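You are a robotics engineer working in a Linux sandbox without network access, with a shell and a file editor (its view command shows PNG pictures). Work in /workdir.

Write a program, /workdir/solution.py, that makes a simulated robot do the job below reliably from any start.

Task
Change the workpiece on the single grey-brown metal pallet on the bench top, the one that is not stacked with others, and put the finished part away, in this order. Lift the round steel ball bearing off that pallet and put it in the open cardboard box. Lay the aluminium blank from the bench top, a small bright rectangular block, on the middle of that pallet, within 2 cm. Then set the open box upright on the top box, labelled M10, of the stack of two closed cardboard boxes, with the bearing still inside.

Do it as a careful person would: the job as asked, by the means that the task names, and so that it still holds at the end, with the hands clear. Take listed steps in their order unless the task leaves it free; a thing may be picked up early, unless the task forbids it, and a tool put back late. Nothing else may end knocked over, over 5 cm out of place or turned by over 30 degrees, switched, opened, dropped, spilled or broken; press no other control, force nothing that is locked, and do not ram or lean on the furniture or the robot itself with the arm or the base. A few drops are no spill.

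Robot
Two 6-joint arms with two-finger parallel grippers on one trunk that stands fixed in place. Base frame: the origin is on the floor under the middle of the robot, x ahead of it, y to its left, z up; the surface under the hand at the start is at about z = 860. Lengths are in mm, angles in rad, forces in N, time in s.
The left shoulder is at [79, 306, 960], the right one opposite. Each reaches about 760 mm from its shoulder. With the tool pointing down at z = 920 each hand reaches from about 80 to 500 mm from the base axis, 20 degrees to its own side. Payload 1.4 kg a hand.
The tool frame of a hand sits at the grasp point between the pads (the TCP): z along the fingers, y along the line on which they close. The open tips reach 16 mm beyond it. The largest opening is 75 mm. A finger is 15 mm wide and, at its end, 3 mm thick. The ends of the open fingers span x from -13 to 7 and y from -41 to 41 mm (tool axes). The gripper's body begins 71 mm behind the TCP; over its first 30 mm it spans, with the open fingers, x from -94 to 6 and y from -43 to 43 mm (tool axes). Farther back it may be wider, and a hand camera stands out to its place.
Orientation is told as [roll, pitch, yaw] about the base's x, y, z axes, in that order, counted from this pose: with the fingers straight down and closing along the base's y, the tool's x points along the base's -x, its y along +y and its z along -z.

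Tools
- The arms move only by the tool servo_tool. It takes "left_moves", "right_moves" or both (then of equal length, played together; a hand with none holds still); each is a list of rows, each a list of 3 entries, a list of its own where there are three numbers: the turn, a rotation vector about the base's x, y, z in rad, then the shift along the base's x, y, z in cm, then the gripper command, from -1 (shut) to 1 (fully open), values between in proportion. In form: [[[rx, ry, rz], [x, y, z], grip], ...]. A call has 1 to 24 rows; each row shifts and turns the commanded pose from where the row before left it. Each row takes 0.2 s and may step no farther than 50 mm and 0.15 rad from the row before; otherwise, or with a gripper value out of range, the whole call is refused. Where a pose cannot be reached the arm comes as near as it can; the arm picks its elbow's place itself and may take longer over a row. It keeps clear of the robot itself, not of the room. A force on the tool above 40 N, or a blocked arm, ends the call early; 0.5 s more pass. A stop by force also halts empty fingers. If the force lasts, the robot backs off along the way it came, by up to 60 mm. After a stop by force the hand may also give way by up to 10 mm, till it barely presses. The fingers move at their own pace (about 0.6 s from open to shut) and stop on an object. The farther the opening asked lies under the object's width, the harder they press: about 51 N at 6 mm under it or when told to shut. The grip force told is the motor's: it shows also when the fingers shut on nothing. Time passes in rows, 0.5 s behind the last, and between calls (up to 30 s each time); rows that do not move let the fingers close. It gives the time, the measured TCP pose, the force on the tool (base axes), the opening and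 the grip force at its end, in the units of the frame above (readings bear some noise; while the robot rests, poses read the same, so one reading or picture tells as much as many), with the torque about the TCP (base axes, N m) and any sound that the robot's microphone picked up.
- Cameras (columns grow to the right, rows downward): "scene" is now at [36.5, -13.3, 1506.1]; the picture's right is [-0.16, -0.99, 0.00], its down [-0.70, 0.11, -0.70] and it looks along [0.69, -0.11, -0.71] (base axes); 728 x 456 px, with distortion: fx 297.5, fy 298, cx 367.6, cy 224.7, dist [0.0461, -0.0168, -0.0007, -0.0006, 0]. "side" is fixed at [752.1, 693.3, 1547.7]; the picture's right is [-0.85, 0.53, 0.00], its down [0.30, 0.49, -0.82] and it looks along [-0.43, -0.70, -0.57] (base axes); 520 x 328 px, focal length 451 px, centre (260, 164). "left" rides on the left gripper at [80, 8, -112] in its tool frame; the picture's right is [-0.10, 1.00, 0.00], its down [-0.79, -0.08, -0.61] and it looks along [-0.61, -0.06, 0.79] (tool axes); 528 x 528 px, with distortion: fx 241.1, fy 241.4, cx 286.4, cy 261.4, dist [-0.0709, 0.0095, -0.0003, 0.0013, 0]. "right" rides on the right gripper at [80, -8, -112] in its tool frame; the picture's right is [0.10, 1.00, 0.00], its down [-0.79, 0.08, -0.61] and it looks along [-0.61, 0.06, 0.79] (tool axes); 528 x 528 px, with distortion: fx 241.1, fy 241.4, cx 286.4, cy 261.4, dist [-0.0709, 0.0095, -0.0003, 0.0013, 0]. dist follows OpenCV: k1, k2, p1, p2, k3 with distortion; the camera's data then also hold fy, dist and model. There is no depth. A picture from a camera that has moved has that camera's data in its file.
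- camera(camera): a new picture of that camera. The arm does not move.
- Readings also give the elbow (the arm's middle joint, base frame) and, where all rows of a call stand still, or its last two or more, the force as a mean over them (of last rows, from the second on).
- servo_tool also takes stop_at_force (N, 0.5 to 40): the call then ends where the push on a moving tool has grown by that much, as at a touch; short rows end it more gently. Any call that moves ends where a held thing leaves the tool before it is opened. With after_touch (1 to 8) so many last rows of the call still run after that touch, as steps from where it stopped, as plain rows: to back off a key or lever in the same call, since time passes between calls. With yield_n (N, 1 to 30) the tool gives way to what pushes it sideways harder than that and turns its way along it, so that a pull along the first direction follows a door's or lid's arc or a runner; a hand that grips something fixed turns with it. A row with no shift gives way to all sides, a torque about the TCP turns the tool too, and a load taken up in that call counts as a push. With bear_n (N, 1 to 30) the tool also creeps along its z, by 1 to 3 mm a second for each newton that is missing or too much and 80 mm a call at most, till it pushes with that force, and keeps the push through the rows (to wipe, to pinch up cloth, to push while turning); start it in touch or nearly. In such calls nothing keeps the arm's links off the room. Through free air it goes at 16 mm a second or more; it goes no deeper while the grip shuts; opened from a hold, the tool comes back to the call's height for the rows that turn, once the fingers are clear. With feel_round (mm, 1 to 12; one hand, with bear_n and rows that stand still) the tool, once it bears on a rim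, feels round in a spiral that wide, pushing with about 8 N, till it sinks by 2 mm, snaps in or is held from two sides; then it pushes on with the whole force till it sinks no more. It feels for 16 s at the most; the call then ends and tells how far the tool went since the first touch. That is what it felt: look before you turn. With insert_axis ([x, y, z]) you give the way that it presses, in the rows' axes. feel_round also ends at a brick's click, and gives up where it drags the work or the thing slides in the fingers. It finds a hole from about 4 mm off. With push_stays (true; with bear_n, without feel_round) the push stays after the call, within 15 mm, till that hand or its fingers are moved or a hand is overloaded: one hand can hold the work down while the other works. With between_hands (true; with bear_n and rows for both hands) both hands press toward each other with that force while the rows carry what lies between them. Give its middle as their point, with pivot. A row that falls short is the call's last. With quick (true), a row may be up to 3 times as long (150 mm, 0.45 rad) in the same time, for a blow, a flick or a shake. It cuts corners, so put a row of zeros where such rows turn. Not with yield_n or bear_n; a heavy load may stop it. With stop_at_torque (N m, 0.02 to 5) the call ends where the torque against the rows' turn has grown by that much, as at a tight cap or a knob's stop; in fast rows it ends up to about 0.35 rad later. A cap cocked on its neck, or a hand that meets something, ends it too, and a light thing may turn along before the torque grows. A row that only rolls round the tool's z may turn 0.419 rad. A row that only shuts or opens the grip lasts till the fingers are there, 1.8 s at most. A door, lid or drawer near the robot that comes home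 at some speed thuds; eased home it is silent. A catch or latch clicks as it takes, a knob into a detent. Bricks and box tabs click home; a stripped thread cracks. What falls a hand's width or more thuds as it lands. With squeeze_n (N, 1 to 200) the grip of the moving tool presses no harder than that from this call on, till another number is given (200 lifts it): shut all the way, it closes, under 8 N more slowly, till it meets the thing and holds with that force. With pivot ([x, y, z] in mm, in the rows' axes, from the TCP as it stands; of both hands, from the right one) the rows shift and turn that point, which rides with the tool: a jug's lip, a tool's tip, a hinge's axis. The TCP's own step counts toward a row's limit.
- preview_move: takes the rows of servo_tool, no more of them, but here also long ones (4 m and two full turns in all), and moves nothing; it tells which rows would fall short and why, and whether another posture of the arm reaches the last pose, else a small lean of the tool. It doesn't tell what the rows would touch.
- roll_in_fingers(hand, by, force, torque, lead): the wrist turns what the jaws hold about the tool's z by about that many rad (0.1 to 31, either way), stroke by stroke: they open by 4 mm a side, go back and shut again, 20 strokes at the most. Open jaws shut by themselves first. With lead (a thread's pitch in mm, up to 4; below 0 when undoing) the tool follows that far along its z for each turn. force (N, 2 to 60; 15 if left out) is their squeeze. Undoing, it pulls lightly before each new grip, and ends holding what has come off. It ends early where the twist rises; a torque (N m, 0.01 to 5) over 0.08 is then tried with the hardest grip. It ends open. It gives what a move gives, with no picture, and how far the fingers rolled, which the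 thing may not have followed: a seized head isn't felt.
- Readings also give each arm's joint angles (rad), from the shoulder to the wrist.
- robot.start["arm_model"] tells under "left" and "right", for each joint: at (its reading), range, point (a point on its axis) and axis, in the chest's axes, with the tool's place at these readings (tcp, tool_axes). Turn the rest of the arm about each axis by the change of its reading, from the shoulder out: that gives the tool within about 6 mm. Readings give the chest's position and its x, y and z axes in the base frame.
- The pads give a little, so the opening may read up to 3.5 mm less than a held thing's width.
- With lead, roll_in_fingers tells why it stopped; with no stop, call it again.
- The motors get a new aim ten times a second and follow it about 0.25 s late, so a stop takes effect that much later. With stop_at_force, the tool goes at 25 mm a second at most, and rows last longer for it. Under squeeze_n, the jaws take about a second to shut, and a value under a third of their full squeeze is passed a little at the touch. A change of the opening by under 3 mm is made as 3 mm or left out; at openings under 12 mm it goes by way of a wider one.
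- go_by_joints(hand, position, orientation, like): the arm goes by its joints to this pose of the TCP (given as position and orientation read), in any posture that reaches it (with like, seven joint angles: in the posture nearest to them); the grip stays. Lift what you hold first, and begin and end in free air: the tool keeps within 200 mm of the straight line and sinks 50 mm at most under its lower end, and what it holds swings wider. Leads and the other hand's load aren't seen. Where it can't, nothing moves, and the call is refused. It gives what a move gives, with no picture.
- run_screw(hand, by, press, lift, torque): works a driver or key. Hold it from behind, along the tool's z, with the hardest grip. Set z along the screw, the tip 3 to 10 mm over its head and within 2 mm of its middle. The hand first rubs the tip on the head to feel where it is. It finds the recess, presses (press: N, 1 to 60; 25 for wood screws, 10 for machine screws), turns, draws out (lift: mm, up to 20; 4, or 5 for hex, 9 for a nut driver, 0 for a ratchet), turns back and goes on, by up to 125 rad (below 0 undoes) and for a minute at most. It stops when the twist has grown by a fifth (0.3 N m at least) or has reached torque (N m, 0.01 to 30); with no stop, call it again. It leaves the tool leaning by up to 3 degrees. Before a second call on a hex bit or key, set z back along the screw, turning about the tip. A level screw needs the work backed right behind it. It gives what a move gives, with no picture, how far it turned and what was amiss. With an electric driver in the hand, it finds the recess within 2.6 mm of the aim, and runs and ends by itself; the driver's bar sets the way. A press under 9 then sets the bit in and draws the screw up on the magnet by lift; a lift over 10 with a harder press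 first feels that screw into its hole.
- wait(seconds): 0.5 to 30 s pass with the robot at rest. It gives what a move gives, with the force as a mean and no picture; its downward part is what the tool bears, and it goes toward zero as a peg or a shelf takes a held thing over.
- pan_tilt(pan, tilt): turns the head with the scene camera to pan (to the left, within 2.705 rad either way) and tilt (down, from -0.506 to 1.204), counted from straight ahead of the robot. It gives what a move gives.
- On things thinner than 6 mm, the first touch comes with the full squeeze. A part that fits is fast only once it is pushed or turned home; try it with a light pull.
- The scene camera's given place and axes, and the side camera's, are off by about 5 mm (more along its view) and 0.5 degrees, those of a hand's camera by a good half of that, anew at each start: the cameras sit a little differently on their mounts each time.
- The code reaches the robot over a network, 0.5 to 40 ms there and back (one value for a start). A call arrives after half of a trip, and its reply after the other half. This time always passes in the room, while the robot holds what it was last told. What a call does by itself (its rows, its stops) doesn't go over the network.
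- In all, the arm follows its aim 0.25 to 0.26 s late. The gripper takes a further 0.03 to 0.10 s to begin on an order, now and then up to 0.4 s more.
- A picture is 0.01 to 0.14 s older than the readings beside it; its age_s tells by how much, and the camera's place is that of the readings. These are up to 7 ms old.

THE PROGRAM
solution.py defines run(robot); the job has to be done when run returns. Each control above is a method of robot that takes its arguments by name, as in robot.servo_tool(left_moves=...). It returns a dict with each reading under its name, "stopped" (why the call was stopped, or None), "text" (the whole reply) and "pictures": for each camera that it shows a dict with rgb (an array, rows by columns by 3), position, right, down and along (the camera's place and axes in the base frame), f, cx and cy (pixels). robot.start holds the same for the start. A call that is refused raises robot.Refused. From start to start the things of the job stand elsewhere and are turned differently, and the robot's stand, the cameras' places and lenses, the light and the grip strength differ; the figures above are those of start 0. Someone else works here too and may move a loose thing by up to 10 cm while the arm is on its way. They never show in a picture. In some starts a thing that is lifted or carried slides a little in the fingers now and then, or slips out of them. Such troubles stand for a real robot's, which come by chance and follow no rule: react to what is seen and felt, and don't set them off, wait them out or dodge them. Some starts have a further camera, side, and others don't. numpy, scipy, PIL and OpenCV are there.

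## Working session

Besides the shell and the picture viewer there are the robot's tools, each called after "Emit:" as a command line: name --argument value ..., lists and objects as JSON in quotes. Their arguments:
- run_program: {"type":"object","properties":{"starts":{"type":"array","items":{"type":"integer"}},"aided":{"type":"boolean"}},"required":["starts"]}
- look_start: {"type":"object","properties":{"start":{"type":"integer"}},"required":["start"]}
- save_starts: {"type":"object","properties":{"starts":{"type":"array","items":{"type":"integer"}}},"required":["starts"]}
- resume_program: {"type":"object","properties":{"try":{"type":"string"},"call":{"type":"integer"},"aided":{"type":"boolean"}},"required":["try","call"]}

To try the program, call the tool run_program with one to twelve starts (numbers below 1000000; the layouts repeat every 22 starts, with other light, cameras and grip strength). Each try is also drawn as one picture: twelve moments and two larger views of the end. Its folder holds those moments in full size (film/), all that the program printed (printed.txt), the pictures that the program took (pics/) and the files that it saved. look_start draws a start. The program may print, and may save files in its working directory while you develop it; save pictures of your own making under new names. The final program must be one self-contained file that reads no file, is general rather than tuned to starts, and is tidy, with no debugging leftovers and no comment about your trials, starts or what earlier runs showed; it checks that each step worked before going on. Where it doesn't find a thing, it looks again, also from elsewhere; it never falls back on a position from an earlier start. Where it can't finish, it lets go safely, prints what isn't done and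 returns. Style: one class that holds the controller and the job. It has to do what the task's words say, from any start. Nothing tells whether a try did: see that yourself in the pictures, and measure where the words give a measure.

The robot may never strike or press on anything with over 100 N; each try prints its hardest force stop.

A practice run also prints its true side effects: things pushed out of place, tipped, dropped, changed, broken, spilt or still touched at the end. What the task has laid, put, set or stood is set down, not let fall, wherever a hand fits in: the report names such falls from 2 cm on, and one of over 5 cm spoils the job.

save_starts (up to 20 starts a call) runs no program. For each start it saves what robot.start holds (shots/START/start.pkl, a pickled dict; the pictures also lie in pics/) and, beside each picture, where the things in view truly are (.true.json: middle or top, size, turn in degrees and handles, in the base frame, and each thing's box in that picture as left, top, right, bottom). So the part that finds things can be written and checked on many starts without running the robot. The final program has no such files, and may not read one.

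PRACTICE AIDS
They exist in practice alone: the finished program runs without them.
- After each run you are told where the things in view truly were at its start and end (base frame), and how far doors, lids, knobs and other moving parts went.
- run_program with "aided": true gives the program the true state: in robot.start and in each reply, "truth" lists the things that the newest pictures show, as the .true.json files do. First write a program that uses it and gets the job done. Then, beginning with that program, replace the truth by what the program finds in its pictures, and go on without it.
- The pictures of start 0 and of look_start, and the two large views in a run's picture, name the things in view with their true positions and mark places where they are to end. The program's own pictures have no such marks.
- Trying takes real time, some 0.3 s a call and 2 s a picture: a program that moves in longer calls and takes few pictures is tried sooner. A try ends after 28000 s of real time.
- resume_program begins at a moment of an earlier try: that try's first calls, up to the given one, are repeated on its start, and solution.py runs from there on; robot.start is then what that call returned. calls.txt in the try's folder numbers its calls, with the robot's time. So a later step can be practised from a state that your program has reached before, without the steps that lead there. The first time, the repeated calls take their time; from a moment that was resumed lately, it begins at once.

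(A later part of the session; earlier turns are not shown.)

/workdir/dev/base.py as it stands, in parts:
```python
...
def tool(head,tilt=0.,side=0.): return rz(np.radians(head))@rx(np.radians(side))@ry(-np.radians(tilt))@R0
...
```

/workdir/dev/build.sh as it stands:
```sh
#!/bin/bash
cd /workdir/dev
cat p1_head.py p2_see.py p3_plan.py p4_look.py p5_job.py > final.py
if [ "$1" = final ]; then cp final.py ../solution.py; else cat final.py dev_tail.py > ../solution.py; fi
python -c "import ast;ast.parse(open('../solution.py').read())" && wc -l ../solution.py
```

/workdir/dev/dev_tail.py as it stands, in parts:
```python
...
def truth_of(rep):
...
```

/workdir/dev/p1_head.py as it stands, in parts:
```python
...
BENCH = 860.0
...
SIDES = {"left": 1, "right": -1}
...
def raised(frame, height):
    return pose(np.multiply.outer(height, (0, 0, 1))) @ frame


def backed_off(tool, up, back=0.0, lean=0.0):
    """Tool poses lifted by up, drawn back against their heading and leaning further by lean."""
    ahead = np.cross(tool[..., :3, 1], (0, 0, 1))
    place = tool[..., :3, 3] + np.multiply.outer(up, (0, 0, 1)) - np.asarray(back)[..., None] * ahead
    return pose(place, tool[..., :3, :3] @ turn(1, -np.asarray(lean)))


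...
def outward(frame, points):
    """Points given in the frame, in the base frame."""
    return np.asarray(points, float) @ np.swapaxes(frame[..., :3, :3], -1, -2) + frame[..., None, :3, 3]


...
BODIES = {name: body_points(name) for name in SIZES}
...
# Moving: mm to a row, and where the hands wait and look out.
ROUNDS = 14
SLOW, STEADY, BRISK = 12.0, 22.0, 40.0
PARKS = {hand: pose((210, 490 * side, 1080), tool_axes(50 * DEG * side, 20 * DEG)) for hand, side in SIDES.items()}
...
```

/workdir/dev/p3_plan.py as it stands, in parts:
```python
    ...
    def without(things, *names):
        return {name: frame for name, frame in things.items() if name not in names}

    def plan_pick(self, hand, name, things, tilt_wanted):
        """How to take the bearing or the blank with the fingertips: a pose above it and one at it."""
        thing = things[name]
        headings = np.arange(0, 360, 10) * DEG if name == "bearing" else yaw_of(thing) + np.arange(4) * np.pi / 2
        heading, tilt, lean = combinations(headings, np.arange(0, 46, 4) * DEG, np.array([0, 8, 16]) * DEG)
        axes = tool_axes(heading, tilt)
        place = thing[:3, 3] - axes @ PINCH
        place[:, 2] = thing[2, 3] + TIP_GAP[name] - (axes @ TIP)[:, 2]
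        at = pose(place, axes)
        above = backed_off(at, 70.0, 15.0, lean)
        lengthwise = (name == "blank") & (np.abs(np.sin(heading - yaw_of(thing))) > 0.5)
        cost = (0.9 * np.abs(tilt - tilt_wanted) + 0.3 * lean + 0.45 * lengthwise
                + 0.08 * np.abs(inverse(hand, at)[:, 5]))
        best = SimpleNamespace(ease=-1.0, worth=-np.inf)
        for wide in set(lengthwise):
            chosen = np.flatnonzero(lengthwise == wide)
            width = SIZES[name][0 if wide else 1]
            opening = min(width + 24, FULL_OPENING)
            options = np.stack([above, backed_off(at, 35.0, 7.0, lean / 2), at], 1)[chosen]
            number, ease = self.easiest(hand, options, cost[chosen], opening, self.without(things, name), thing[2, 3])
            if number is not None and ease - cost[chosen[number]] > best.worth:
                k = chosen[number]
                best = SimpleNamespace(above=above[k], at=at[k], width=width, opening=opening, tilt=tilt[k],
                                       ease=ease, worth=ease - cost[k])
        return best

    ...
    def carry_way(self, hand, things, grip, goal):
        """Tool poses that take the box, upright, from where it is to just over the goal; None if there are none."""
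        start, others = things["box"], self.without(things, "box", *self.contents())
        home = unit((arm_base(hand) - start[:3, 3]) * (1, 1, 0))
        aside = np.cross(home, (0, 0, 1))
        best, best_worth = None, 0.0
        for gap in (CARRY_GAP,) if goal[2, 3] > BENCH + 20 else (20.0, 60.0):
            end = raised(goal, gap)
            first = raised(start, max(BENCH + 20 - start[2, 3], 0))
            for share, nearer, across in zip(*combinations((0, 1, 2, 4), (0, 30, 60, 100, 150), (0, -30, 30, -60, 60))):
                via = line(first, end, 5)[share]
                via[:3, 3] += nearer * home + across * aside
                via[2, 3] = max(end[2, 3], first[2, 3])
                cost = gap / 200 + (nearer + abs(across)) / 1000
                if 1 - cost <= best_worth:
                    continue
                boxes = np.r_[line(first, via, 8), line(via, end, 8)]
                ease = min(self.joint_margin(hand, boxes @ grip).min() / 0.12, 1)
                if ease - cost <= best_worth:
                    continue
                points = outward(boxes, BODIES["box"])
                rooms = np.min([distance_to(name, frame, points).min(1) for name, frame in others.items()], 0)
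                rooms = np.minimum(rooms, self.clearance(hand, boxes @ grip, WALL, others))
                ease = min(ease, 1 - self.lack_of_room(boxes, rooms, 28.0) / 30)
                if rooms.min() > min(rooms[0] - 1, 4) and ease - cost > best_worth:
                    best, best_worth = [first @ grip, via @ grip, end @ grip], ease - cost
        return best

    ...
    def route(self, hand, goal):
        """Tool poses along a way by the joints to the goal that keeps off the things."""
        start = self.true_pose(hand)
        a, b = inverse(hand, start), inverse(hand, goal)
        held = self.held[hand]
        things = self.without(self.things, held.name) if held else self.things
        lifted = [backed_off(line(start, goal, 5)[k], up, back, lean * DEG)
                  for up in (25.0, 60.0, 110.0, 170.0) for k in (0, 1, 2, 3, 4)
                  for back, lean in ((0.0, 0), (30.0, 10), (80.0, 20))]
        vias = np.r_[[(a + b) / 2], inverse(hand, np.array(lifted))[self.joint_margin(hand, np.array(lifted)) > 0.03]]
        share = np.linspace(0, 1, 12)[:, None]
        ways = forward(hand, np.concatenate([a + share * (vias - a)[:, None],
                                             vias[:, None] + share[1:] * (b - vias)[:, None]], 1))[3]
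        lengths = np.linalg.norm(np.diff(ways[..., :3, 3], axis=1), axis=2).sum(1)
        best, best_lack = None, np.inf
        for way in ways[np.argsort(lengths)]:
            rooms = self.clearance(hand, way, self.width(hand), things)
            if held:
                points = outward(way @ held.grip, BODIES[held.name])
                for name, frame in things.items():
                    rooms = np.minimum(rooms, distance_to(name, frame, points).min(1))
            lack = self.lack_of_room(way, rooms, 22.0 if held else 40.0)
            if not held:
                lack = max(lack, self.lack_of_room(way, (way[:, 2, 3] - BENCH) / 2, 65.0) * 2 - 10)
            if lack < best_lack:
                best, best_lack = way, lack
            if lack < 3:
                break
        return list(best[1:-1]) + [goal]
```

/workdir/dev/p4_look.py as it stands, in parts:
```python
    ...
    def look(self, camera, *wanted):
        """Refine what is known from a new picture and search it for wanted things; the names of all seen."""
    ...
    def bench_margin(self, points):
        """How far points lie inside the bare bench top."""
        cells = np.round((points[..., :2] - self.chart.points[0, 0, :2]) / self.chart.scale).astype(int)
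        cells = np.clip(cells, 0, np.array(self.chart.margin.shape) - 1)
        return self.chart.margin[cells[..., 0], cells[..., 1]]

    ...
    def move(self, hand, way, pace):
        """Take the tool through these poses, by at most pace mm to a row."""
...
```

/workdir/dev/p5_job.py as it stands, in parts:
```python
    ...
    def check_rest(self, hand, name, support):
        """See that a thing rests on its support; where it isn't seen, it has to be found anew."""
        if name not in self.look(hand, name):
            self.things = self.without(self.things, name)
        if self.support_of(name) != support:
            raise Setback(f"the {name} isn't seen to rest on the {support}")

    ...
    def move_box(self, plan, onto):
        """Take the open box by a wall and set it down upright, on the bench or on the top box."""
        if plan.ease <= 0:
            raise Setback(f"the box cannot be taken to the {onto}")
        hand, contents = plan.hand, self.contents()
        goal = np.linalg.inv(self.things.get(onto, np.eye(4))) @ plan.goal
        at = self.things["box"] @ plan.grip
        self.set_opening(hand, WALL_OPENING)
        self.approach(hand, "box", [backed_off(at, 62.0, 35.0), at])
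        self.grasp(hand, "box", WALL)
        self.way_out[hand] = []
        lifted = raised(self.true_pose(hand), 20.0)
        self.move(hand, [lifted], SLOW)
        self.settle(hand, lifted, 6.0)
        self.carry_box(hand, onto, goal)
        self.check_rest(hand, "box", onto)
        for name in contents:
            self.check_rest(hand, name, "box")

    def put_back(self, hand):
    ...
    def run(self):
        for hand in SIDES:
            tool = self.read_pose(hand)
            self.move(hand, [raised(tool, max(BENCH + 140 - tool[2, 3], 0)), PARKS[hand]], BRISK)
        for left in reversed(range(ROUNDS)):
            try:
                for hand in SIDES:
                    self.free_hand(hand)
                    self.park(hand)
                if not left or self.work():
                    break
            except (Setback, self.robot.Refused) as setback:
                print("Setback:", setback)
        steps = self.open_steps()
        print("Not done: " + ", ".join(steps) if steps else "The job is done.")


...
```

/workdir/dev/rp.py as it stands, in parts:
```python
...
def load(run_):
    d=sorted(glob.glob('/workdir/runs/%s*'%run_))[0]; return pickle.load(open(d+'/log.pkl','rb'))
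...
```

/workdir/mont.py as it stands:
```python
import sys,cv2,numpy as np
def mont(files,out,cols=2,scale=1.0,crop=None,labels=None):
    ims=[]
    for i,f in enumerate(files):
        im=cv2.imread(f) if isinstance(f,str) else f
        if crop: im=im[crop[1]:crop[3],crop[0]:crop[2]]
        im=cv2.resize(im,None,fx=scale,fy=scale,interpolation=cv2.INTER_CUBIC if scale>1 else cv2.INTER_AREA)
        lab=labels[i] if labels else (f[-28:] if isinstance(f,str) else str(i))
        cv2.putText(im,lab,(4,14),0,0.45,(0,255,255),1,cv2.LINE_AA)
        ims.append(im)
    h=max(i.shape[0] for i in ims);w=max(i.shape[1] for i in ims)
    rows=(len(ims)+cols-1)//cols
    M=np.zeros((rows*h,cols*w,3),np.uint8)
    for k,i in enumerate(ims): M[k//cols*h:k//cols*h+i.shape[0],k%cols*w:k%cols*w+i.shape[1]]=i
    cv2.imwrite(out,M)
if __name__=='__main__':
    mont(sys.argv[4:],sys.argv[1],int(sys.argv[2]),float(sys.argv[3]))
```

```bash
cd /workdir/dev; python - <<'E'
def sub(f,a,b):
    s=open(f).read(); assert s.count(a)==1,(f,a,s.count(a)); open(f,'w').write(s.replace(a,b))
sub('p3_plan.py','above = backed_off(at, 70.0, 15.0, lean)','above = backed_off(at, 70.0, 70 * lean, lean)')
sub('p3_plan.py','backed_off(at, 35.0, 7.0, lean / 2), at], 1)[chosen]','backed_off(at, 35.0, 35 * lean, lean / 2), at], 1)[chosen]')
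sub('p3_plan.py','''                points = outward(way @ held.grip, BODIES[held.name])
''','''                points = outward(way @ held.grip, BODIES[held.name])
                rooms = np.minimum(rooms, self.bench_margin(points).min(1))
''')
sub('p3_plan.py','''                cost = gap / 200 + (nearer + abs(across)) / 1000
''','''                overhang = max(70 - self.bench_margin(via[:3, 3]), 0)
                cost = gap / 200 + (nearer + abs(across)) / 1000 + overhang / 200
''')
sub('p1_head.py','ROUNDS = 14','ROUNDS = 20')
sub('p5_job.py','''            self.move(hand, [raised(tool, max(BENCH + 140 - tool[2, 3], 0)), PARKS[hand]], BRISK)
''','''            self.way_out[hand] = [raised(tool, max(BENCH + 140 - tool[2, 3], 0)), PARKS[hand]]
''')
sub('p5_job.py','''        for name in contents:
            self.check_rest(hand, name, "box")
''','''        if contents:
            self.things = self.without(self.things, *set(contents) - self.look(hand, *contents))
''')
E
./build.sh; (python t_plan.py -10 0,1,2,3,4,5,6,7,8,9,10 > /tmp/p1.txt & python t_plan.py -10 11,12,13,14,15,16,17,18,19,20,21 > /tmp/p2.txt; wait); cat /tmp/p1.txt /tmp/p2.txt
```

```text
1584 ../solution.py
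0  bea(1.0 t32 w52>box 0.9) bla(1.0 t24 w40>pallet 1.0) BOX(l 1.0 t44 d26) 1s
1  BOX(l 1.0 t44 d26[532.   6.]) bea(1.0 t32 w52>box 0.9) bla(1.0 t44 w40>pallet 1.0) BOX(l 1.0 t40 d26) 4s
2  BOX(l 1.0 t32 d26[496.  42.]) bea(1.0 t32 w52>box 1.0) bla(1.0 t24 w40>pallet 1.0) BOX(l 1.0 t40 d26) 3s
3  BOX(l 1.0 t36 d26[532. -30.]) bea(1.0 t28 w52>box 1.0) bla(1.0 t28 w60>pallet 1.0) BOX(l 1.0 t44 d26) 3s
4  BOX(l 1.0 t44 d26[568. -30.]) bea(0.9 t32 w52>box 0.9) bla(1.0 t44 w60>pallet 1.0) BOX(l 1.0 t48 d26) 19s
5  bea(1.0 t32 w52>box 1.0) bla(1.0 t20 w40>pallet 1.0) BOX(l 1.0 t40 d26) 1s
6  BOX(r 0.8 t48 d26[556.   6.]) bea(0.8 t36 w52>box 0.9) bla(1.0 t36 w60>pallet 1.0) BOX(l 1.0 t44 d26) 21s
7  BOX(l 1.0 t40 d26[496.  42.]) bea(1.0 t28 w52>box 1.0) bla(1.0 t44 w40>pallet 1.0) BOX(l 1.0 t40 d26) 4s
8  bla(1.0 t24 w60>[ 420. -400.] 1.0) BOX(l 1.0 t36 d26[496.   6.]) bea(1.0 t28 w52>box 1.0) bla(1.0 t24 w40>pallet 1.0) BOX(l 1.0 t40 d26) 22s
9  BOX(l 0.9 t51 d26[520. -30.]) bea(1.0 t28 w52>box 1.0) bla(1.0 t36 w40>pallet 1.0) BOX(l 1.0 t36 d26) 2s
10  BOX(l 0.8 t27 d26[496.  30.]) bea(1.0 t28 w52>box 1.0) bla(1.0 t36 w60>pallet 1.0) BOX(l 1.0 t40 d26) 3s
11  bla(1.0 t24 w40>[ 440. -400.] 1.0) BOX(l 1.0 t44 d26[496.   6.]) bea(1.0 t28 w52>box 1.0) bla(1.0 t24 w40>pallet 1.0) BOX(l 1.0 t40 d26) 18s
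12  BOX(l 1.0 t36 d26[460.  54.]) bea(1.0 t28 w52>box 1.0) bla(1.0 t28 w40>pallet 1.0) BOX(l 1.0 t32 d26) 4s
13  BOX(l 0.7 t64 d14[544. -30.]) bea(1.0 t32 w52>box 1.0) bla(1.0 t32 w60>pallet 1.0) BOX(l 1.0 t48 d26) 12s
14  bla(1.0 t20 w40>[ 480. -440.] 1.0) BOX(l 1.0 t59 d14[520. -66.]) bea(1.0 t24 w52>box 1.0) bla(1.0 t28 w40>pallet 1.0) BOX(l 1.0 t48 d26) 25s
15  BOX(l 0.6 t68 d14[508.  42.]) bea(0.9 t32 w52>box 0.9) bla(1.0 t28 w40>pallet 1.0) BOX(l 1.0 t48 d26) 18s
16  bla(1.0 t20 w40>[ 460. -440.] 1.0) BOX(l 0.9 t51 d26[544. -18.]) bea(1.0 t32 w52>box 1.0) bla(1.0 t28 w40>pallet 1.0) BOX(l 1.0 t48 d26) 26s
17  BOX(l 0.9 t51 d26[508.   6.]) bea(1.0 t28 w52>box 1.0) bla(1.0 t28 w60>pallet 1.0) BOX(l 1.0 t40 d26) 2s
18  BOX(l 1.0 t48 d26[520. -18.]) bea(1.0 t28 w52>box 1.0) bla(1.0 t44 w60>pallet 1.0) BOX(l 1.0 t44 d26) 3s
19  BOX(r 1.0 t40 d26[532. -54.]) bea(1.0 t28 w52>box 1.0) bla(1.0 t20 w60>pallet 1.0) BOX(l 1.0 t48 d26) 3s
20  BOX(r 1.0 t59 d14[472.  30.]) bea(1.0 t28 w52>box 1.0) bla(1.0 t24 w60>pallet 1.0) BOX(l 1.0 t40 d26) 4s
21  bla(0.6 t20 w40>[ 380. -440.] 1.0) BOX(l 1.0 t48 d26[496.   6.]) bea(1.0 t28 w52>box 1.0) bla(1.0 t24 w40>pallet 1.0) BOX(l 1.0 t36 d26) 22s
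```

Emit:
run_program --starts '[112,113,114,115,116,117,119,120,122,127,128,130]' --aided true

```text
start 112: the program ran to its end; ended at 215 s after 156 calls; force stops 0; side effects: none; picture: runs/010_start112/film.png
truly, at the start (base frame, mm): ball bearing middle [520.0, -220.0, 899.0], turned 0.0 degrees; packing box middle [590.0, 64.0, 900.0], turned 98.0 degrees; aluminium blank middle [390.0, -43.0, 870.0], turned 43.0 degrees; pallet middle [511.0, -220.0, 876.0], turned 0.0 degrees; stud box middle [530.0, 320.0, 965.0], turned 0.0 degrees; stud box middle [530.0, 320.0, 895.0], turned 90.0 degrees; dowel pin middle [670.0, -300.0, 895.0], turned 0.0 degrees; dowel block middle [670.0, -300.0, 875.0], turned -90.0 degrees; dowel pin middle [670.0, -255.0, 895.0], turned 0.0 degrees; right bench drawer middle [533.0, -553.0, 711.0], slid to 0.0 (shut 0.0, open 380.0); left bench drawer middle [533.0, 553.0, 711.0], slid to 0.0 (shut 0.0, open 380.0); dowel pin middle [700.0, -200.0, 887.0], turned 0.0 degrees; middle bench drawer middle [533.0, 0.0, 711.0], slid to 0.0 (shut 0.0, open 380.0); job card middle [690.0, -530.0, 860.0], turned -90.0 degrees
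truly, at the end (base frame, mm): ball bearing middle [528.0, 319.0, 1011.0], turned 76.0 degrees; packing box middle [531.0, 323.0, 1040.0], turned -180.0 degrees; aluminium blank middle [523.0, -221.0, 902.0], turned 9.0 degrees; pallet middle [511.0, -220.0, 876.0], turned 0.0 degrees; stud box middle [530.0, 320.0, 965.0], turned 0.0 degrees; stud box middle [530.0, 320.0, 895.0], turned 90.0 degrees
truly, parts that move: right bench drawer slides from 0 (shut) to 380 (open) mm: 0 at the start, 0 to 0 on the way, 0 at the end; left bench drawer slides from 0 (shut) to 380 (open) mm: 0 at the start, 0 to 0 on the way, 0 at the end; middle bench drawer slides from 0 (shut) to 380 (open) mm: 0 at the start, 0 to 0 on the way, 0 at the end; heater switch turns from 0 (shut) to 90 (open) degrees: 0 at the start, 0 to 0 on the way, 0 at the end; gauge lifting handle slides from 0 (shut) to 42 (open) mm: -0 at the start, -0 to -0 on the way, -0 at the end
The job is done.

start 113: the program ran to its end; ended at 217 s after 149 calls; force stops 0; side effects: none; picture: runs/010_start113/film.png
truly, at the start (base frame, mm): ball bearing middle [520.0, -270.0, 899.0], turned 0.0 degrees; packing box middle [578.0, 11.0, 900.0], turned 97.0 degrees; aluminium blank middle [406.0, -45.0, 870.0], turned -75.0 degrees; pallet middle [511.0, -270.0, 876.0], turned 0.0 degrees; stud box middle [530.0, 270.0, 965.0], turned 0.0 degrees; stud box middle [530.0, 270.0, 895.0], turned 90.0 degrees; left bench drawer middle [533.0, 503.0, 711.0], slid to 0.0 (shut 0.0, open 380.0); dowel pin middle [670.0, -305.0, 895.0], turned 0.0 degrees; dowel pin middle [670.0, -350.0, 895.0], turned 0.0 degrees; dowel block middle [670.0, -350.0, 875.0], turned -90.0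 degrees; middle bench drawer middle [533.0, -50.0, 711.0], slid to 0.0 (shut 0.0, open 380.0); dowel pin middle [700.0, -250.0, 887.0], turned 0.0 degrees; right bench drawer middle [533.0, -603.0, 711.0], slid to 0.0 (shut 0.0, open 380.0)
truly, at the end (base frame, mm): ball bearing middle [528.0, 268.0, 1011.0], turned 102.0 degrees; packing box middle [529.0, 269.0, 1040.0], turned 180.0 degrees; aluminium blank middle [527.0, -270.0, 902.0], turned -87.0 degrees; pallet middle [511.0, -270.0, 876.0], turned 0.0 degrees; stud box middle [530.0, 270.0, 965.0], turned 0.0 degrees; stud box middle [530.0, 270.0, 895.0], turned 90.0 degrees
truly, parts that move: left bench drawer slides from 0 (shut) to 380 (open) mm: 0 at the start, 0 to 0 on the way, 0 at the end; middle bench drawer slides from 0 (shut) to 380 (open) mm: 0 at the start, 0 to 0 on the way, 0 at the end; right bench drawer slides from 0 (shut) to 380 (open) mm: 0 at the start, 0 to 0 on the way, 0 at the end; heater switch turns from 0 (shut) to 90 (open) degrees: 0 at the start, 0 to 0 on the way, 0 at the end; gauge lifting handle slides from 0 (shut) to 42 (open) mm: -0 at the start, -0 to -0 on the way, -0 at the end; bench scale tare button slides from 0 (shut) to 2 (open) mm: -0 at the start, -0 to -0 on the way, -0 at the end
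The job is done.

start 114: the program ran to its end; ended at 249 s after 165 calls; force stops 0; side effects: none; picture: runs/010_start114/film.png
truly, at the start (base frame, mm): ball bearing middle [570.0, -270.0, 899.0], turned 0.0 degrees; packing box middle [607.0, 11.0, 900.0], turned 96.0 degrees; aluminium blank middle [437.0, -64.0, 870.0], turned 137.0 degrees; pallet middle [561.0, -270.0, 876.0], turned 0.0 degrees; stud box middle [580.0, 270.0, 965.0], turned 0.0 degrees; stud box middle [580.0, 270.0, 895.0], turned 90.0 degrees; dowel pin middle [720.0, -305.0, 895.0], turned 0.0 degrees; dowel pin middle [720.0, -350.0, 895.0], turned 0.0 degrees; dowel block middle [720.0, -350.0, 875.0], turned -90.0 degrees; dowel pin middle [750.0, -250.0, 887.0], turned 0.0 degrees; middle bench drawer middle [583.0, -50.0, 711.0], slid to 0.0 (shut 0.0, open 380.0); left bench drawer middle [583.0, 503.0, 711.0], slid to 0.0 (shut 0.0, open 380.0); right bench drawer middle [583.0, -603.0, 711.0], slid to 0.0 (shut 0.0, open 380.0); job card middle [740.0, -580.0, 860.0], turned -90.0 degrees
truly, at the end (base frame, mm): ball bearing middle [582.0, 268.0, 1011.0], turned 82.0 degrees; packing box middle [583.0, 270.0, 1040.0], turned 180.0 degrees; aluminium blank middle [575.0, -271.0, 902.0], turned 94.0 degrees; pallet middle [561.0, -270.0, 876.0], turned 0.0 degrees; stud box middle [580.0, 270.0, 965.0], turned 0.0 degrees
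truly, parts that move: middle bench drawer slides from 0 (shut) to 380 (open) mm: 0 at the start, 0 to 0 on the way, 0 at the end; left bench drawer slides from 0 (shut) to 380 (open) mm: 0 at the start, 0 to 0 on the way, 0 at the end; right bench drawer slides from 0 (shut) to 380 (open) mm: 0 at the start, 0 to 0 on the way, 0 at the end; heater switch turns from 0 (shut) to 90 (open) degrees: 0 at the start, 0 to 0 on the way, 0 at the end; gauge lifting handle slides from 0 (shut) to 42 (open) mm: -0 at the start, -0 to -0 on the way, -0 at the end
Setback: the left hand doesn't see the box
The job is done.

start 115: the program ran to its end; ended at 200 s after 139 calls; force stops 0; side effects: none; picture: runs/010_start115/film.png
truly, at the start (base frame, mm): ball bearing middle [470.0, -320.0, 899.0], turned 0.0 degrees; packing box middle [561.0, -24.0, 900.0], turned -60.0 degrees; aluminium blank middle [336.0, -161.0, 870.0], turned 124.0 degrees; pallet middle [461.0, -320.0, 876.0], turned 0.0 degrees; stud box middle [480.0, 220.0, 965.0], turned 0.0 degrees; left bench drawer middle [483.0, 453.0, 711.0], slid to 0.0 (shut 0.0, open 380.0); stud box middle [480.0, 220.0, 895.0], turned 90.0 degrees; sanding block middle [630.0, 580.0, 875.0], turned -80.0 degrees; middle bench drawer middle [483.0, -100.0, 711.0], slid to 0.0 (shut 0.0, open 380.0); dowel pin middle [620.0, -355.0, 895.0], turned 0.0 degrees; dowel pin middle [620.0, -400.0, 895.0], turned 0.0 degrees; dowel block middle [620.0, -400.0, 875.0], turned -90.0 degrees; dowel pin middle [650.0, -300.0, 887.0], turned 0.0 degrees; steel plate middle [655.0, 720.0, 870.0], turned 0.0 degrees; marker start button middle [782.0, 530.0, 900.0], slid to -0.0 (shut 0.0, open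 4.0); right bench drawer middle [483.0, -653.0, 711.0], slid to 0.0 (shut 0.0, open 380.0)
truly, at the end (base frame, mm): ball bearing middle [476.0, 218.0, 1011.0], turned 95.0 degrees; packing box middle [475.0, 220.0, 1040.0], turned 1.0 degrees; aluminium blank middle [472.0, -321.0, 902.0], turned 175.0 degrees; pallet middle [461.0, -320.0, 876.0], turned 0.0 degrees; stud box middle [480.0, 220.0, 965.0], turned 0.0 degrees; stud box middle [480.0, 220.0, 895.0], turned 90.0 degrees
truly, parts that move: left bench drawer slides from 0 (shut) to 380 (open) mm: 0 at the start, 0 to 0 on the way, 0 at the end; middle bench drawer slides from 0 (shut) to 380 (open) mm: 0 at the start, 0 to 0 on the way, 0 at the end; marker start button slides from 0 (shut) to 4 (open) mm: -0 at the start, -0 to -0 on the way, -0 at the end; right bench drawer slides from 0 (shut) to 380 (open) mm: 0 at the start, 0 to 0 on the way, 0 at the end; heater switch turns from 0 (shut) to 90 (open) degrees: 0 at the start, 0 to 0 on the way, 0 at the end; cell stop button slides from 0 (shut) to 6 (open) mm: 0 at the start, 0 to 0 on the way, 0 at the end; gauge lifting handle slides from 0 (shut) to 42 (open) mm: -0 at the start, -0 to -0 on the way, -0 at the end
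Setback: the bearing isn't where it was
The job is done.

start 116: the program ran to its end; ended at 223 s after 143 calls; force stops 0; side effects: none; picture: runs/010_start116/film.png
truly, at the start (base frame, mm): ball bearing middle [520.0, -270.0, 899.0], turned 0.0 degrees; packing box middle [624.0, 3.0, 900.0], turned 71.0 degrees; aluminium blank middle [456.0, -85.0, 870.0], turned -22.0 degrees; pallet middle [511.0, -270.0, 876.0], turned 0.0 degrees; stud box middle [530.0, 270.0, 965.0], turned 0.0 degrees; stud box middle [530.0, 270.0, 895.0], turned 90.0 degrees; left bench drawer middle [533.0, 503.0, 711.0], slid to 0.0 (shut 0.0, open 380.0); dowel pin middle [670.0, -305.0, 895.0], turned 0.0 degrees; dowel pin middle [670.0, -350.0, 895.0], turned 0.0 degrees; dowel block middle [670.0, -350.0, 875.0], turned -90.0 degrees; middle bench drawer middle [533.0, -50.0, 711.0], slid to 0.0 (shut 0.0, open 380.0); dowel pin middle [700.0, -250.0, 887.0], turned 0.0 degrees; right bench drawer middle [533.0, -603.0, 711.0], slid to 0.0 (shut 0.0, open 380.0)
truly, at the end (base frame, mm): ball bearing middle [535.0, 267.0, 1011.0], turned 79.0 degrees; packing box middle [533.0, 272.0, 1040.0], turned -180.0 degrees; aluminium blank middle [524.0, -272.0, 902.0], turned -88.0 degrees; pallet middle [511.0, -270.0, 876.0], turned 0.0 degrees; stud box middle [530.0, 270.0, 965.0], turned 0.0 degrees; stud box middle [530.0, 270.0, 895.0], turned 90.0 degrees
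truly, parts that move: left bench drawer slides from 0 (shut) to 380 (open) mm: 0 at the start, 0 to 0 on the way, 0 at the end; middle bench drawer slides from 0 (shut) to 380 (open) mm: 0 at the start, 0 to 0 on the way, 0 at the end; right bench drawer slides from 0 (shut) to 380 (open) mm: 0 at the start, 0 to 0 on the way, 0 at the end; heater switch turns from 0 (shut) to 90 (open) degrees: 0 at the start, 0 to 0 on the way, 0 at the end; cell stop button slides from 0 (shut) to 6 (open) mm: 0 at the start, 0 to 0 on the way, 0 at the end; reset button slides from 0 (shut) to 4 (open) mm: -0 at the start, -0 to -0 on the way, -0 at the end; gauge lifting handle slides from 0 (shut) to 42 (open) mm: -0 at the start, -0 to -0 on the way, -0 at the end; marker start button slides from 0 (shut) to 4 (open) mm: -0 at the start, -0 to -0 on the way, -0 at the end
The job is done.

start 117: the program ran to its end; ended at 224 s after 163 calls; force stops 0; side effects: none; picture: runs/010_start117/film.png
truly, at the start (base frame, mm): ball bearing middle [520.0, -220.0, 899.0], turned 0.0 degrees; packing box middle [576.0, -6.0, 900.0], turned -176.0 degrees; aluminium blank middle [394.0, -58.0, 870.0], turned 19.0 degrees; pallet middle [511.0, -220.0, 876.0], turned 0.0 degrees; stud box middle [530.0, 320.0, 965.0], turned 0.0 degrees; stud box middle [530.0, 320.0, 895.0], turned 90.0 degrees; dowel pin middle [670.0, -300.0, 895.0], turned 0.0 degrees; dowel block middle [670.0, -300.0, 875.0], turned -90.0 degrees; dowel pin middle [670.0, -255.0, 895.0], turned 0.0 degrees; right bench drawer middle [533.0, -553.0, 711.0], slid to 0.0 (shut 0.0, open 380.0); left bench drawer middle [533.0, 553.0, 711.0], slid to 0.0 (shut 0.0, open 380.0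); dowel pin middle [700.0, -200.0, 887.0], turned 0.0 degrees; middle bench drawer middle [533.0, 0.0, 711.0], slid to 0.0 (shut 0.0, open 380.0); job card middle [690.0, -530.0, 860.0], turned -90.0 degrees
truly, at the end (base frame, mm): ball bearing middle [531.0, 325.0, 1011.0], turned 84.0 degrees; packing box middle [532.0, 323.0, 1040.0], turned 180.0 degrees; aluminium blank middle [520.0, -220.0, 902.0], turned 10.0 degrees; pallet middle [511.0, -220.0, 876.0], turned 0.0 degrees; stud box middle [530.0, 320.0, 965.0], turned 0.0 degrees; stud box middle [530.0, 320.0, 895.0], turned 90.0 degrees
truly, parts that move: right bench drawer slides from 0 (shut) to 380 (open) mm: 0 at the start, 0 to 0 on the way, 0 at the end; left bench drawer slides from 0 (shut) to 380 (open) mm: 0 at the start, 0 to 0 on the way, 0 at the end; middle bench drawer slides from 0 (shut) to 380 (open) mm: 0 at the start, 0 to 0 on the way, 0 at the end; heater switch turns from 0 (shut) to 90 (open) degrees: 0 at the start, 0 to 0 on the way, 0 at the end; gauge lifting handle slides from 0 (shut) to 42 (open) mm: -0 at the start, -0 to -0 on the way, -0 at the end
The job is done.

start 119: the program ran to its end; ended at 228 s after 163 calls; force stops 0; side effects: none; picture: runs/010_start119/film.png
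truly, at the start (base frame, mm): ball bearing middle [470.0, -270.0, 899.0], turned 0.0 degrees; packing box middle [617.0, -11.0, 900.0], turned 15.0 degrees; aluminium blank middle [357.0, -110.0, 870.0], turned -73.0 degrees; pallet middle [461.0, -270.0, 876.0], turned 0.0 degrees; stud box middle [480.0, 270.0, 965.0], turned 0.0 degrees; dowel pin middle [620.0, -305.0, 895.0], turned 0.0 degrees; dowel pin middle [620.0, -350.0, 895.0], turned 0.0 degrees; dowel block middle [620.0, -350.0, 875.0], turned -90.0 degrees; stud box middle [480.0, 270.0, 895.0], turned 90.0 degrees; dowel pin middle [650.0, -250.0, 887.0], turned 0.0 degrees; middle bench drawer middle [483.0, -50.0, 711.0], slid to 0.0 (shut 0.0, open 380.0); right bench drawer middle [483.0, -603.0, 711.0], slid to 0.0 (shut 0.0, open 380.0); left bench drawer middle [483.0, 503.0, 711.0], slid to 0.0 (shut 0.0, open 380.0); job card middle [640.0, -580.0, 860.0], turned -90.0 degrees; oil pad tin middle [750.0, -340.0, 869.0], turned -90.0 degrees
truly, at the end (base frame, mm): ball bearing middle [481.0, 270.0, 1011.0], turned 71.0 degrees; packing box middle [480.0, 271.0, 1040.0], turned 0.0 degrees; aluminium blank middle [471.0, -271.0, 902.0], turned -177.0 degrees; pallet middle [461.0, -270.0, 876.0], turned 0.0 degrees; stud box middle [480.0, 270.0, 965.0], turned 0.0 degrees; stud box middle [480.0, 270.0, 895.0], turned 90.0 degrees
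truly, parts that move: middle bench drawer slides from 0 (shut) to 380 (open) mm: 0 at the start, 0 to 0 on the way, 0 at the end; right bench drawer slides from 0 (shut) to 380 (open) mm: 0 at the start, 0 to 0 on the way, 0 at the end; left bench drawer slides from 0 (shut) to 380 (open) mm: 0 at the start, 0 to 0 on the way, 0 at the end; heater switch turns from 0 (shut) to 90 (open) degrees: 0 at the start, 0 to 0 on the way, 0 at the end; cell stop button slides from 0 (shut) to 6 (open) mm: 0 at the start, 0 to 0 on the way, 0 at the end; gauge lifting handle slides from 0 (shut) to 42 (open) mm: -0 at the start, -0 to -0 on the way, -0 at the end; reset button slides from 0 (shut) to 4 (open) mm: -0 at the start, -0 to -0 on the way, -0 at the end; marker guard door turns from 0 (shut) to 110 (open) degrees: 0 at the start, 0 to 0 on the way, 0 at the end
The job is done.

start 120: the program ran to its end; ended at 218 s after 152 calls; force stops 0; side effects: none; picture: runs/010_start120/film.png
truly, at the start (base frame, mm): ball bearing middle [520.0, -220.0, 899.0], turned 0.0 degrees; packing box middle [557.0, 81.0, 900.0], turned 91.0 degrees; aluminium blank middle [386.0, -66.0, 870.0], turned -7.0 degrees; pallet middle [511.0, -220.0, 876.0], turned 0.0 degrees; stud box middle [530.0, 320.0, 965.0], turned 0.0 degrees; stud box middle [530.0, 320.0, 895.0], turned 90.0 degrees; dowel pin middle [670.0, -300.0, 895.0], turned 0.0 degrees; dowel block middle [670.0, -300.0, 875.0], turned -90.0 degrees; dowel pin middle [670.0, -255.0, 895.0], turned 0.0 degrees; right bench drawer middle [533.0, -553.0, 711.0], slid to 0.0 (shut 0.0, open 380.0); left bench drawer middle [533.0, 553.0, 711.0], slid to 0.0 (shut 0.0, open 380.0);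 dowel pin middle [700.0, -200.0, 887.0], turned 0.0 degrees; middle bench drawer middle [533.0, 0.0, 711.0], slid to 0.0 (shut 0.0, open 380.0); job card middle [690.0, -530.0, 860.0], turned -90.0 degrees
truly, at the end (base frame, mm): ball bearing middle [528.0, 324.0, 1011.0], turned 84.0 degrees; packing box middle [530.0, 323.0, 1040.0], turned -179.0 degrees; aluminium blank middle [525.0, -220.0, 902.0], turned 11.0 degrees; pallet middle [511.0, -220.0, 876.0], turned 0.0 degrees; stud box middle [530.0, 320.0, 965.0], turned 0.0 degrees; stud box middle [530.0, 320.0, 895.0], turned 90.0 degrees
truly, parts that move: right bench drawer slides from 0 (shut) to 380 (open) mm: 0 at the start, 0 to 0 on the way, 0 at the end; left bench drawer slides from 0 (shut) to 380 (open) mm: 0 at the start, 0 to 0 on the way, 0 at the end; middle bench drawer slides from 0 (shut) to 380 (open) mm: 0 at the start, 0 to 0 on the way, 0 at the end; heater switch turns from 0 (shut) to 90 (open) degrees: 0 at the start, 0 to 0 on the way, 0 at the end; gauge lifting handle slides from 0 (shut) to 42 (open) mm: -0 at the start, -0 to -0 on the way, -0 at the end
The job is done.

start 122: the program ran to its end; ended at 177 s after 119 calls; force stops 0; side effects: none; picture: runs/010_start122/film.png
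truly, at the start (base frame, mm): ball bearing middle [470.0, -220.0, 899.0], turned 0.0 degrees; packing box middle [538.0, 18.0, 900.0], turned -23.0 degrees; aluminium blank middle [341.0, -55.0, 870.0], turned -84.0 degrees; pallet middle [461.0, -220.0, 876.0], turned 0.0 degrees; stud box middle [480.0, 320.0, 965.0], turned 0.0 degrees; stud box middle [480.0, 320.0, 895.0], turned 90.0 degrees; dowel pin middle [620.0, -300.0, 895.0], turned 0.0 degrees; dowel block middle [620.0, -300.0, 875.0], turned -90.0 degrees; dowel pin middle [620.0, -255.0, 895.0], turned 0.0 degrees; right bench drawer middle [483.0, -553.0, 711.0], slid to 0.0 (shut 0.0, open 380.0); dowel pin middle [650.0, -200.0, 887.0], turned 0.0 degrees; middle bench drawer middle [483.0, 0.0, 711.0], slid to 0.0 (shut 0.0, open 380.0); job card middle [640.0, -530.0, 860.0], turned -90.0 degrees; left bench drawer middle [483.0, 553.0, 711.0], slid to 0.0 (shut 0.0, open 380.0); oil pad tin middle [750.0, -290.0, 869.0], turned -90.0 degrees
truly, at the end (base frame, mm): ball bearing middle [484.0, 321.0, 1011.0], turned 72.0 degrees; packing box middle [481.0, 322.0, 1040.0], turned 0.0 degrees; aluminium blank middle [470.0, -219.0, 902.0], turned -170.0 degrees; pallet middle [461.0, -220.0, 876.0], turned 0.0 degrees; stud box middle [480.0, 320.0, 965.0], turned 0.0 degrees; stud box middle [480.0, 320.0, 895.0], turned 90.0 degrees
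truly, parts that move: right bench drawer slides from 0 (shut) to 380 (open) mm: 0 at the start, 0 to 0 on the way, 0 at the end; middle bench drawer slides from 0 (shut) to 380 (open) mm: 0 at the start, 0 to 0 on the way, 0 at the end; left bench drawer slides from 0 (shut) to 380 (open) mm: 0 at the start, 0 to 0 on the way, 0 at the end; heater switch turns from 0 (shut) to 90 (open) degrees: 0 at the start, 0 to 0 on the way, 0 at the end; cell stop button slides from 0 (shut) to 6 (open) mm: 0 at the start, 0 to 0 on the way, 0 at the end; reset button slides from 0 (shut) to 4 (open) mm: -0 at the start, -0 to -0 on the way, -0 at the end; gauge lifting handle slides from 0 (shut) to 42 (open) mm: -0 at the start, -0 to -0 on the way, -0 at the end; marker start button slides from 0 (shut) to 4 (open) mm: -0 at the start, -0 to -0 on the way, -0 at the end
The job is done.

start 127: the program ran to its end; ended at 221 s after 162 calls; force stops 0; side effects: none; picture: runs/010_start127/film.png
truly, at the start (base frame, mm): ball bearing middle [520.0, -220.0, 899.0], turned 0.0 degrees; packing box middle [658.0, 33.0, 900.0], turned 103.0 degrees; aluminium blank middle [379.0, 21.0, 870.0], turned -90.0 degrees; pallet middle [511.0, -220.0, 876.0], turned 0.0 degrees; stud box middle [530.0, 320.0, 965.0], turned 0.0 degrees; stud box middle [530.0, 320.0, 895.0], turned 90.0 degrees; dowel pin middle [670.0, -300.0, 895.0], turned 0.0 degrees; dowel block middle [670.0, -300.0, 875.0], turned -90.0 degrees; dowel pin middle [670.0, -255.0, 895.0], turned 0.0 degrees; left bench drawer middle [533.0, 553.0, 711.0], slid to 0.0 (shut 0.0, open 380.0); right bench drawer middle [533.0, -553.0, 711.0], slid to 0.0 (shut 0.0, open 380.0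); dowel pin middle [700.0, -200.0, 887.0], turned 0.0 degrees; middle bench drawer middle [533.0, 0.0, 711.0], slid to 0.0 (shut 0.0, open 380.0); job card middle [690.0, -530.0, 860.0], turned -90.0 degrees
truly, at the end (base frame, mm): ball bearing middle [528.0, 320.0, 1011.0], turned 94.0 degrees; packing box middle [530.0, 322.0, 1040.0], turned 180.0 degrees; aluminium blank middle [525.0, -218.0, 902.0], turned -81.0 degrees; pallet middle [511.0, -220.0, 876.0], turned 0.0 degrees; stud box middle [530.0, 320.0, 965.0], turned 0.0 degrees; stud box middle [530.0, 320.0, 895.0], turned 90.0 degrees
truly, parts that move: left bench drawer slides from 0 (shut) to 380 (open) mm: 0 at the start, 0 to 0 on the way, 0 at the end; right bench drawer slides from 0 (shut) to 380 (open) mm: 0 at the start, 0 to 0 on the way, 0 at the end; middle bench drawer slides from 0 (shut) to 380 (open) mm: 0 at the start, 0 to 0 on the way, 0 at the end; heater switch turns from 0 (shut) to 90 (open) degrees: 0 at the start, 0 to 0 on the way, 0 at the end; cell stop button slides from 0 (shut) to 6 (open) mm: 0 at the start, 0 to 0 on the way, 0 at the end; gauge lifting handle slides from 0 (shut) to 42 (open) mm: -0 at the start, -0 to -0 on the way, -0 at the end; reset button slides from 0 (shut) to 4 (open) mm: -0 at the start, -0 to -0 on the way, -0 at the end
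The job is done.

start 128: the program ran to its end; ended at 230 s after 165 calls; force stops 0; side effects: none; picture: runs/010_start128/film.png
truly, at the start (base frame, mm): ball bearing middle [520.0, -270.0, 899.0], turned 0.0 degrees; packing box middle [584.0, 21.0, 900.0], turned -20.0 degrees; aluminium blank middle [400.0, -82.0, 870.0], turned 84.0 degrees; pallet middle [511.0, -270.0, 876.0], turned 0.0 degrees; stud box middle [530.0, 270.0, 965.0], turned 0.0 degrees; stud box middle [530.0, 270.0, 895.0], turned 90.0 degrees; left bench drawer middle [533.0, 503.0, 711.0], slid to 0.0 (shut 0.0, open 380.0); dowel pin middle [670.0, -305.0, 895.0], turned 0.0 degrees; dowel pin middle [670.0, -350.0, 895.0], turned 0.0 degrees; dowel block middle [670.0, -350.0, 875.0], turned -90.0 degrees; middle bench drawer middle [533.0, -50.0, 711.0], slid to 0.0 (shut 0.0, open 380.0); dowel pin middle [700.0, -250.0, 887.0], turned 0.0 degrees; right bench drawer middle [533.0, -603.0, 711.0], slid to 0.0 (shut 0.0, open 380.0)
truly, at the end (base frame, mm): ball bearing middle [530.0, 268.0, 1011.0], turned 108.0 degrees; packing box middle [529.0, 270.0, 1040.0], turned 0.0 degrees; aluminium blank middle [527.0, -270.0, 902.0], turned 93.0 degrees; pallet middle [511.0, -270.0, 876.0], turned 0.0 degrees; stud box middle [530.0, 270.0, 965.0], turned 0.0 degrees; stud box middle [530.0, 270.0, 895.0], turned 90.0 degrees
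truly, parts that move: left bench drawer slides from 0 (shut) to 380 (open) mm: 0 at the start, 0 to 0 on the way, 0 at the end; middle bench drawer slides from 0 (shut) to 380 (open) mm: 0 at the start, 0 to 0 on the way, 0 at the end; right bench drawer slides from 0 (shut) to 380 (open) mm: 0 at the start, 0 to 0 on the way, 0 at the end; heater switch turns from 0 (shut) to 90 (open) degrees: 0 at the start, 0 to 0 on the way, 0 at the end; bench scale tare button slides from 0 (shut) to 2 (open) mm: -0 at the start, -0 to -0 on the way, -0 at the end; gauge lifting handle slides from 0 (shut) to 42 (open) mm: -0 at the start, -0 to -0 on the way, -0 at the end
The job is done.

start 130: the program ran to its end; ended at 237 s after 163 calls; force stops 0; side effects: none; picture: runs/010_start130/film.png
truly, at the start (base frame, mm): ball bearing middle [520.0, -270.0, 899.0], turned 0.0 degrees; packing box middle [659.0, 0.0, 900.0], turned 68.0 degrees; aluminium blank middle [395.0, -109.0, 870.0], turned 172.0 degrees; pallet middle [511.0, -270.0, 876.0], turned 0.0 degrees; stud box middle [530.0, 270.0, 965.0], turned 0.0 degrees; stud box middle [530.0, 270.0, 895.0], turned 90.0 degrees; left bench drawer middle [533.0, 503.0, 711.0], slid to 0.0 (shut 0.0, open 380.0); dowel pin middle [670.0, -305.0, 895.0], turned 0.0 degrees; dowel pin middle [670.0, -350.0, 895.0], turned 0.0 degrees; dowel block middle [670.0, -350.0, 875.0], turned -90.0 degrees; middle bench drawer middle [533.0, -50.0, 711.0], slid to 0.0 (shut 0.0, open 380.0); dowel pin middle [700.0, -250.0, 887.0], turned 0.0 degrees; right bench drawer middle [533.0, -603.0, 711.0], slid to 0.0 (shut 0.0, open 380.0)
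truly, at the end (base frame, mm): ball bearing middle [534.0, 270.0, 1011.0], turned 60.0 degrees; packing box middle [533.0, 272.0, 1040.0], turned 0.0 degrees; aluminium blank middle [519.0, -270.0, 902.0], turned 94.0 degrees; pallet middle [511.0, -270.0, 876.0], turned 0.0 degrees; stud box middle [530.0, 270.0, 965.0], turned 0.0 degrees; stud box middle [530.0, 270.0, 895.0], turned 90.0 degrees
truly, parts that move: left bench drawer slides from 0 (shut) to 380 (open) mm: 0 at the start, 0 to 0 on the way, 0 at the end; middle bench drawer slides from 0 (shut) to 380 (open) mm: 0 at the start, 0 to 0 on the way, 0 at the end; right bench drawer slides from 0 (shut) to 380 (open) mm: 0 at the start, 0 to 0 on the way, 0 at the end; heater switch turns from 0 (shut) to 90 (open) degrees: 0 at the start, 0 to 0 on the way, 0 at the end; cell stop button slides from 0 (shut) to 6 (open) mm: 0 at the start, 0 to 0 on the way, 0 at the end; gauge lifting handle slides from 0 (shut) to 42 (open) mm: -0 at the start, -0 to -0 on the way, -0 at the end; marker start button slides from 0 (shut) to 4 (open) mm: -0 at the start, -0 to -0 on the way, -0 at the end; marker guard door turns from 0 (shut) to 110 (open) degrees: 0 at the start, 0 to 0 on the way, 0 at the end
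Setback: the bearing isn't where it was
The job is done.
```

```bash
cd /workdir/dev; cat > t_end.py <<'E'
from rp import *
exec("NAMES"+open('dev_tail.py').read().split("\nNAMES")[1].split("class Logged")[0])
np.set_printoptions(precision=1,suppress=True,linewidth=170)
for d in sorted(glob.glob('/workdir/runs/%s*'%sys.argv[1])):
    D=pickle.load(open(d+'/log.pkl','rb')); S=D['snaps']
    k=max(i for i,s in enumerate(S) if s['after']['held']['right'] and s['after']['held']['right'].name=='blank')
    def rel(s):
        T=s['after']['things']; tr=truth_of(s['rep'])
        est=outward(T['blank'],[(0,0,10)])[0][:2]-T['pallet'][:2,3]
        return '%s/%s'%(est,np.array(tr['blank']['centre'][:2])-tr['pallet']['centre'][:2]-(9,0) if 'blank' in tr and 'pallet' in tr else None)
    F=max(np.linalg.norm(r[h+'_ft_force']) for n,_,r in D['log'] for h in SIDES if h+'_ft_force' in r)
    print(d[-8:],'above',rel(S[k]),'after',rel(S[k+1]),'survey',rel(S[k+2]),'F %.0f'%F)
E
python t_end.py 010
```

```text
start112 above [1.3 0.5]/[2. 1.] after [ 2.9 -1.2]/[ 3. -1.] survey [ 2.2 -0.8]/[ 3. -1.] F 14
start113 above [-1.  -2.4]/[ 2. -3.] after [7.1 0.3]/[7. 0.] survey [5.7 0.7]/[7. 0.] F 13
start114 above [ 0.3 -0.8]/[ 4. -1.] after [ 5.2 -0.1]/[ 5. -1.] survey [ 6.6 -0.8]/[ 5. -1.] F 14
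start115 above [-1. -0.]/[ 0. -1.] after [ 1.1 -0. ]/[ 2. -1.] survey [1.1 0. ]/[ 2. -1.] F 13
start116 above [-0.4 -1.9]/[ 1. -2.] after [ 4.8 -1. ]/[ 4. -2.] survey [ 4.1 -0.8]/[ 4. -2.] F 16
start117 above [0.1 1.4]/[0. 2.] after [ 1.  -0.3]/[0. 0.] survey [ 0.8 -1.2]/[0. 0.] F 15
start119 above [-3.2 -1.8]/[-3. -2.] after [ 0.5 -1.5]/[ 1. -1.] survey [ 0.4 -1.2]/[ 1. -1.] F 15
start120 above [-0.6  0.7]/[2. 0.] after [4.5 0.4]/[5. 0.] survey [ 5.1 -0.9]/[5. 0.] F 14
start122 above [1.4 0.6]/[2. 2.] after [1.4 1. ]/[0. 1.] survey [0.5 1.4]/[0. 1.] F 16
start127 above [-0.1 -0.2]/[2. 0.] after [5.6 2.4]/[5. 2.] survey [6.6 1.6]/[5. 2.] F 15
start128 above [-0.3 -2.7]/[ 2. -4.] after [7.6 0.8]/[7. 0.] survey [6.9 0.6]/[7. 0.] F 15
start130 above [ 1. -2.]/[ 0. -2.] after [-0.9  0. ]/[-1.  0.] survey [ 0.6 -0.3]/[-1.  0.] F 15
```

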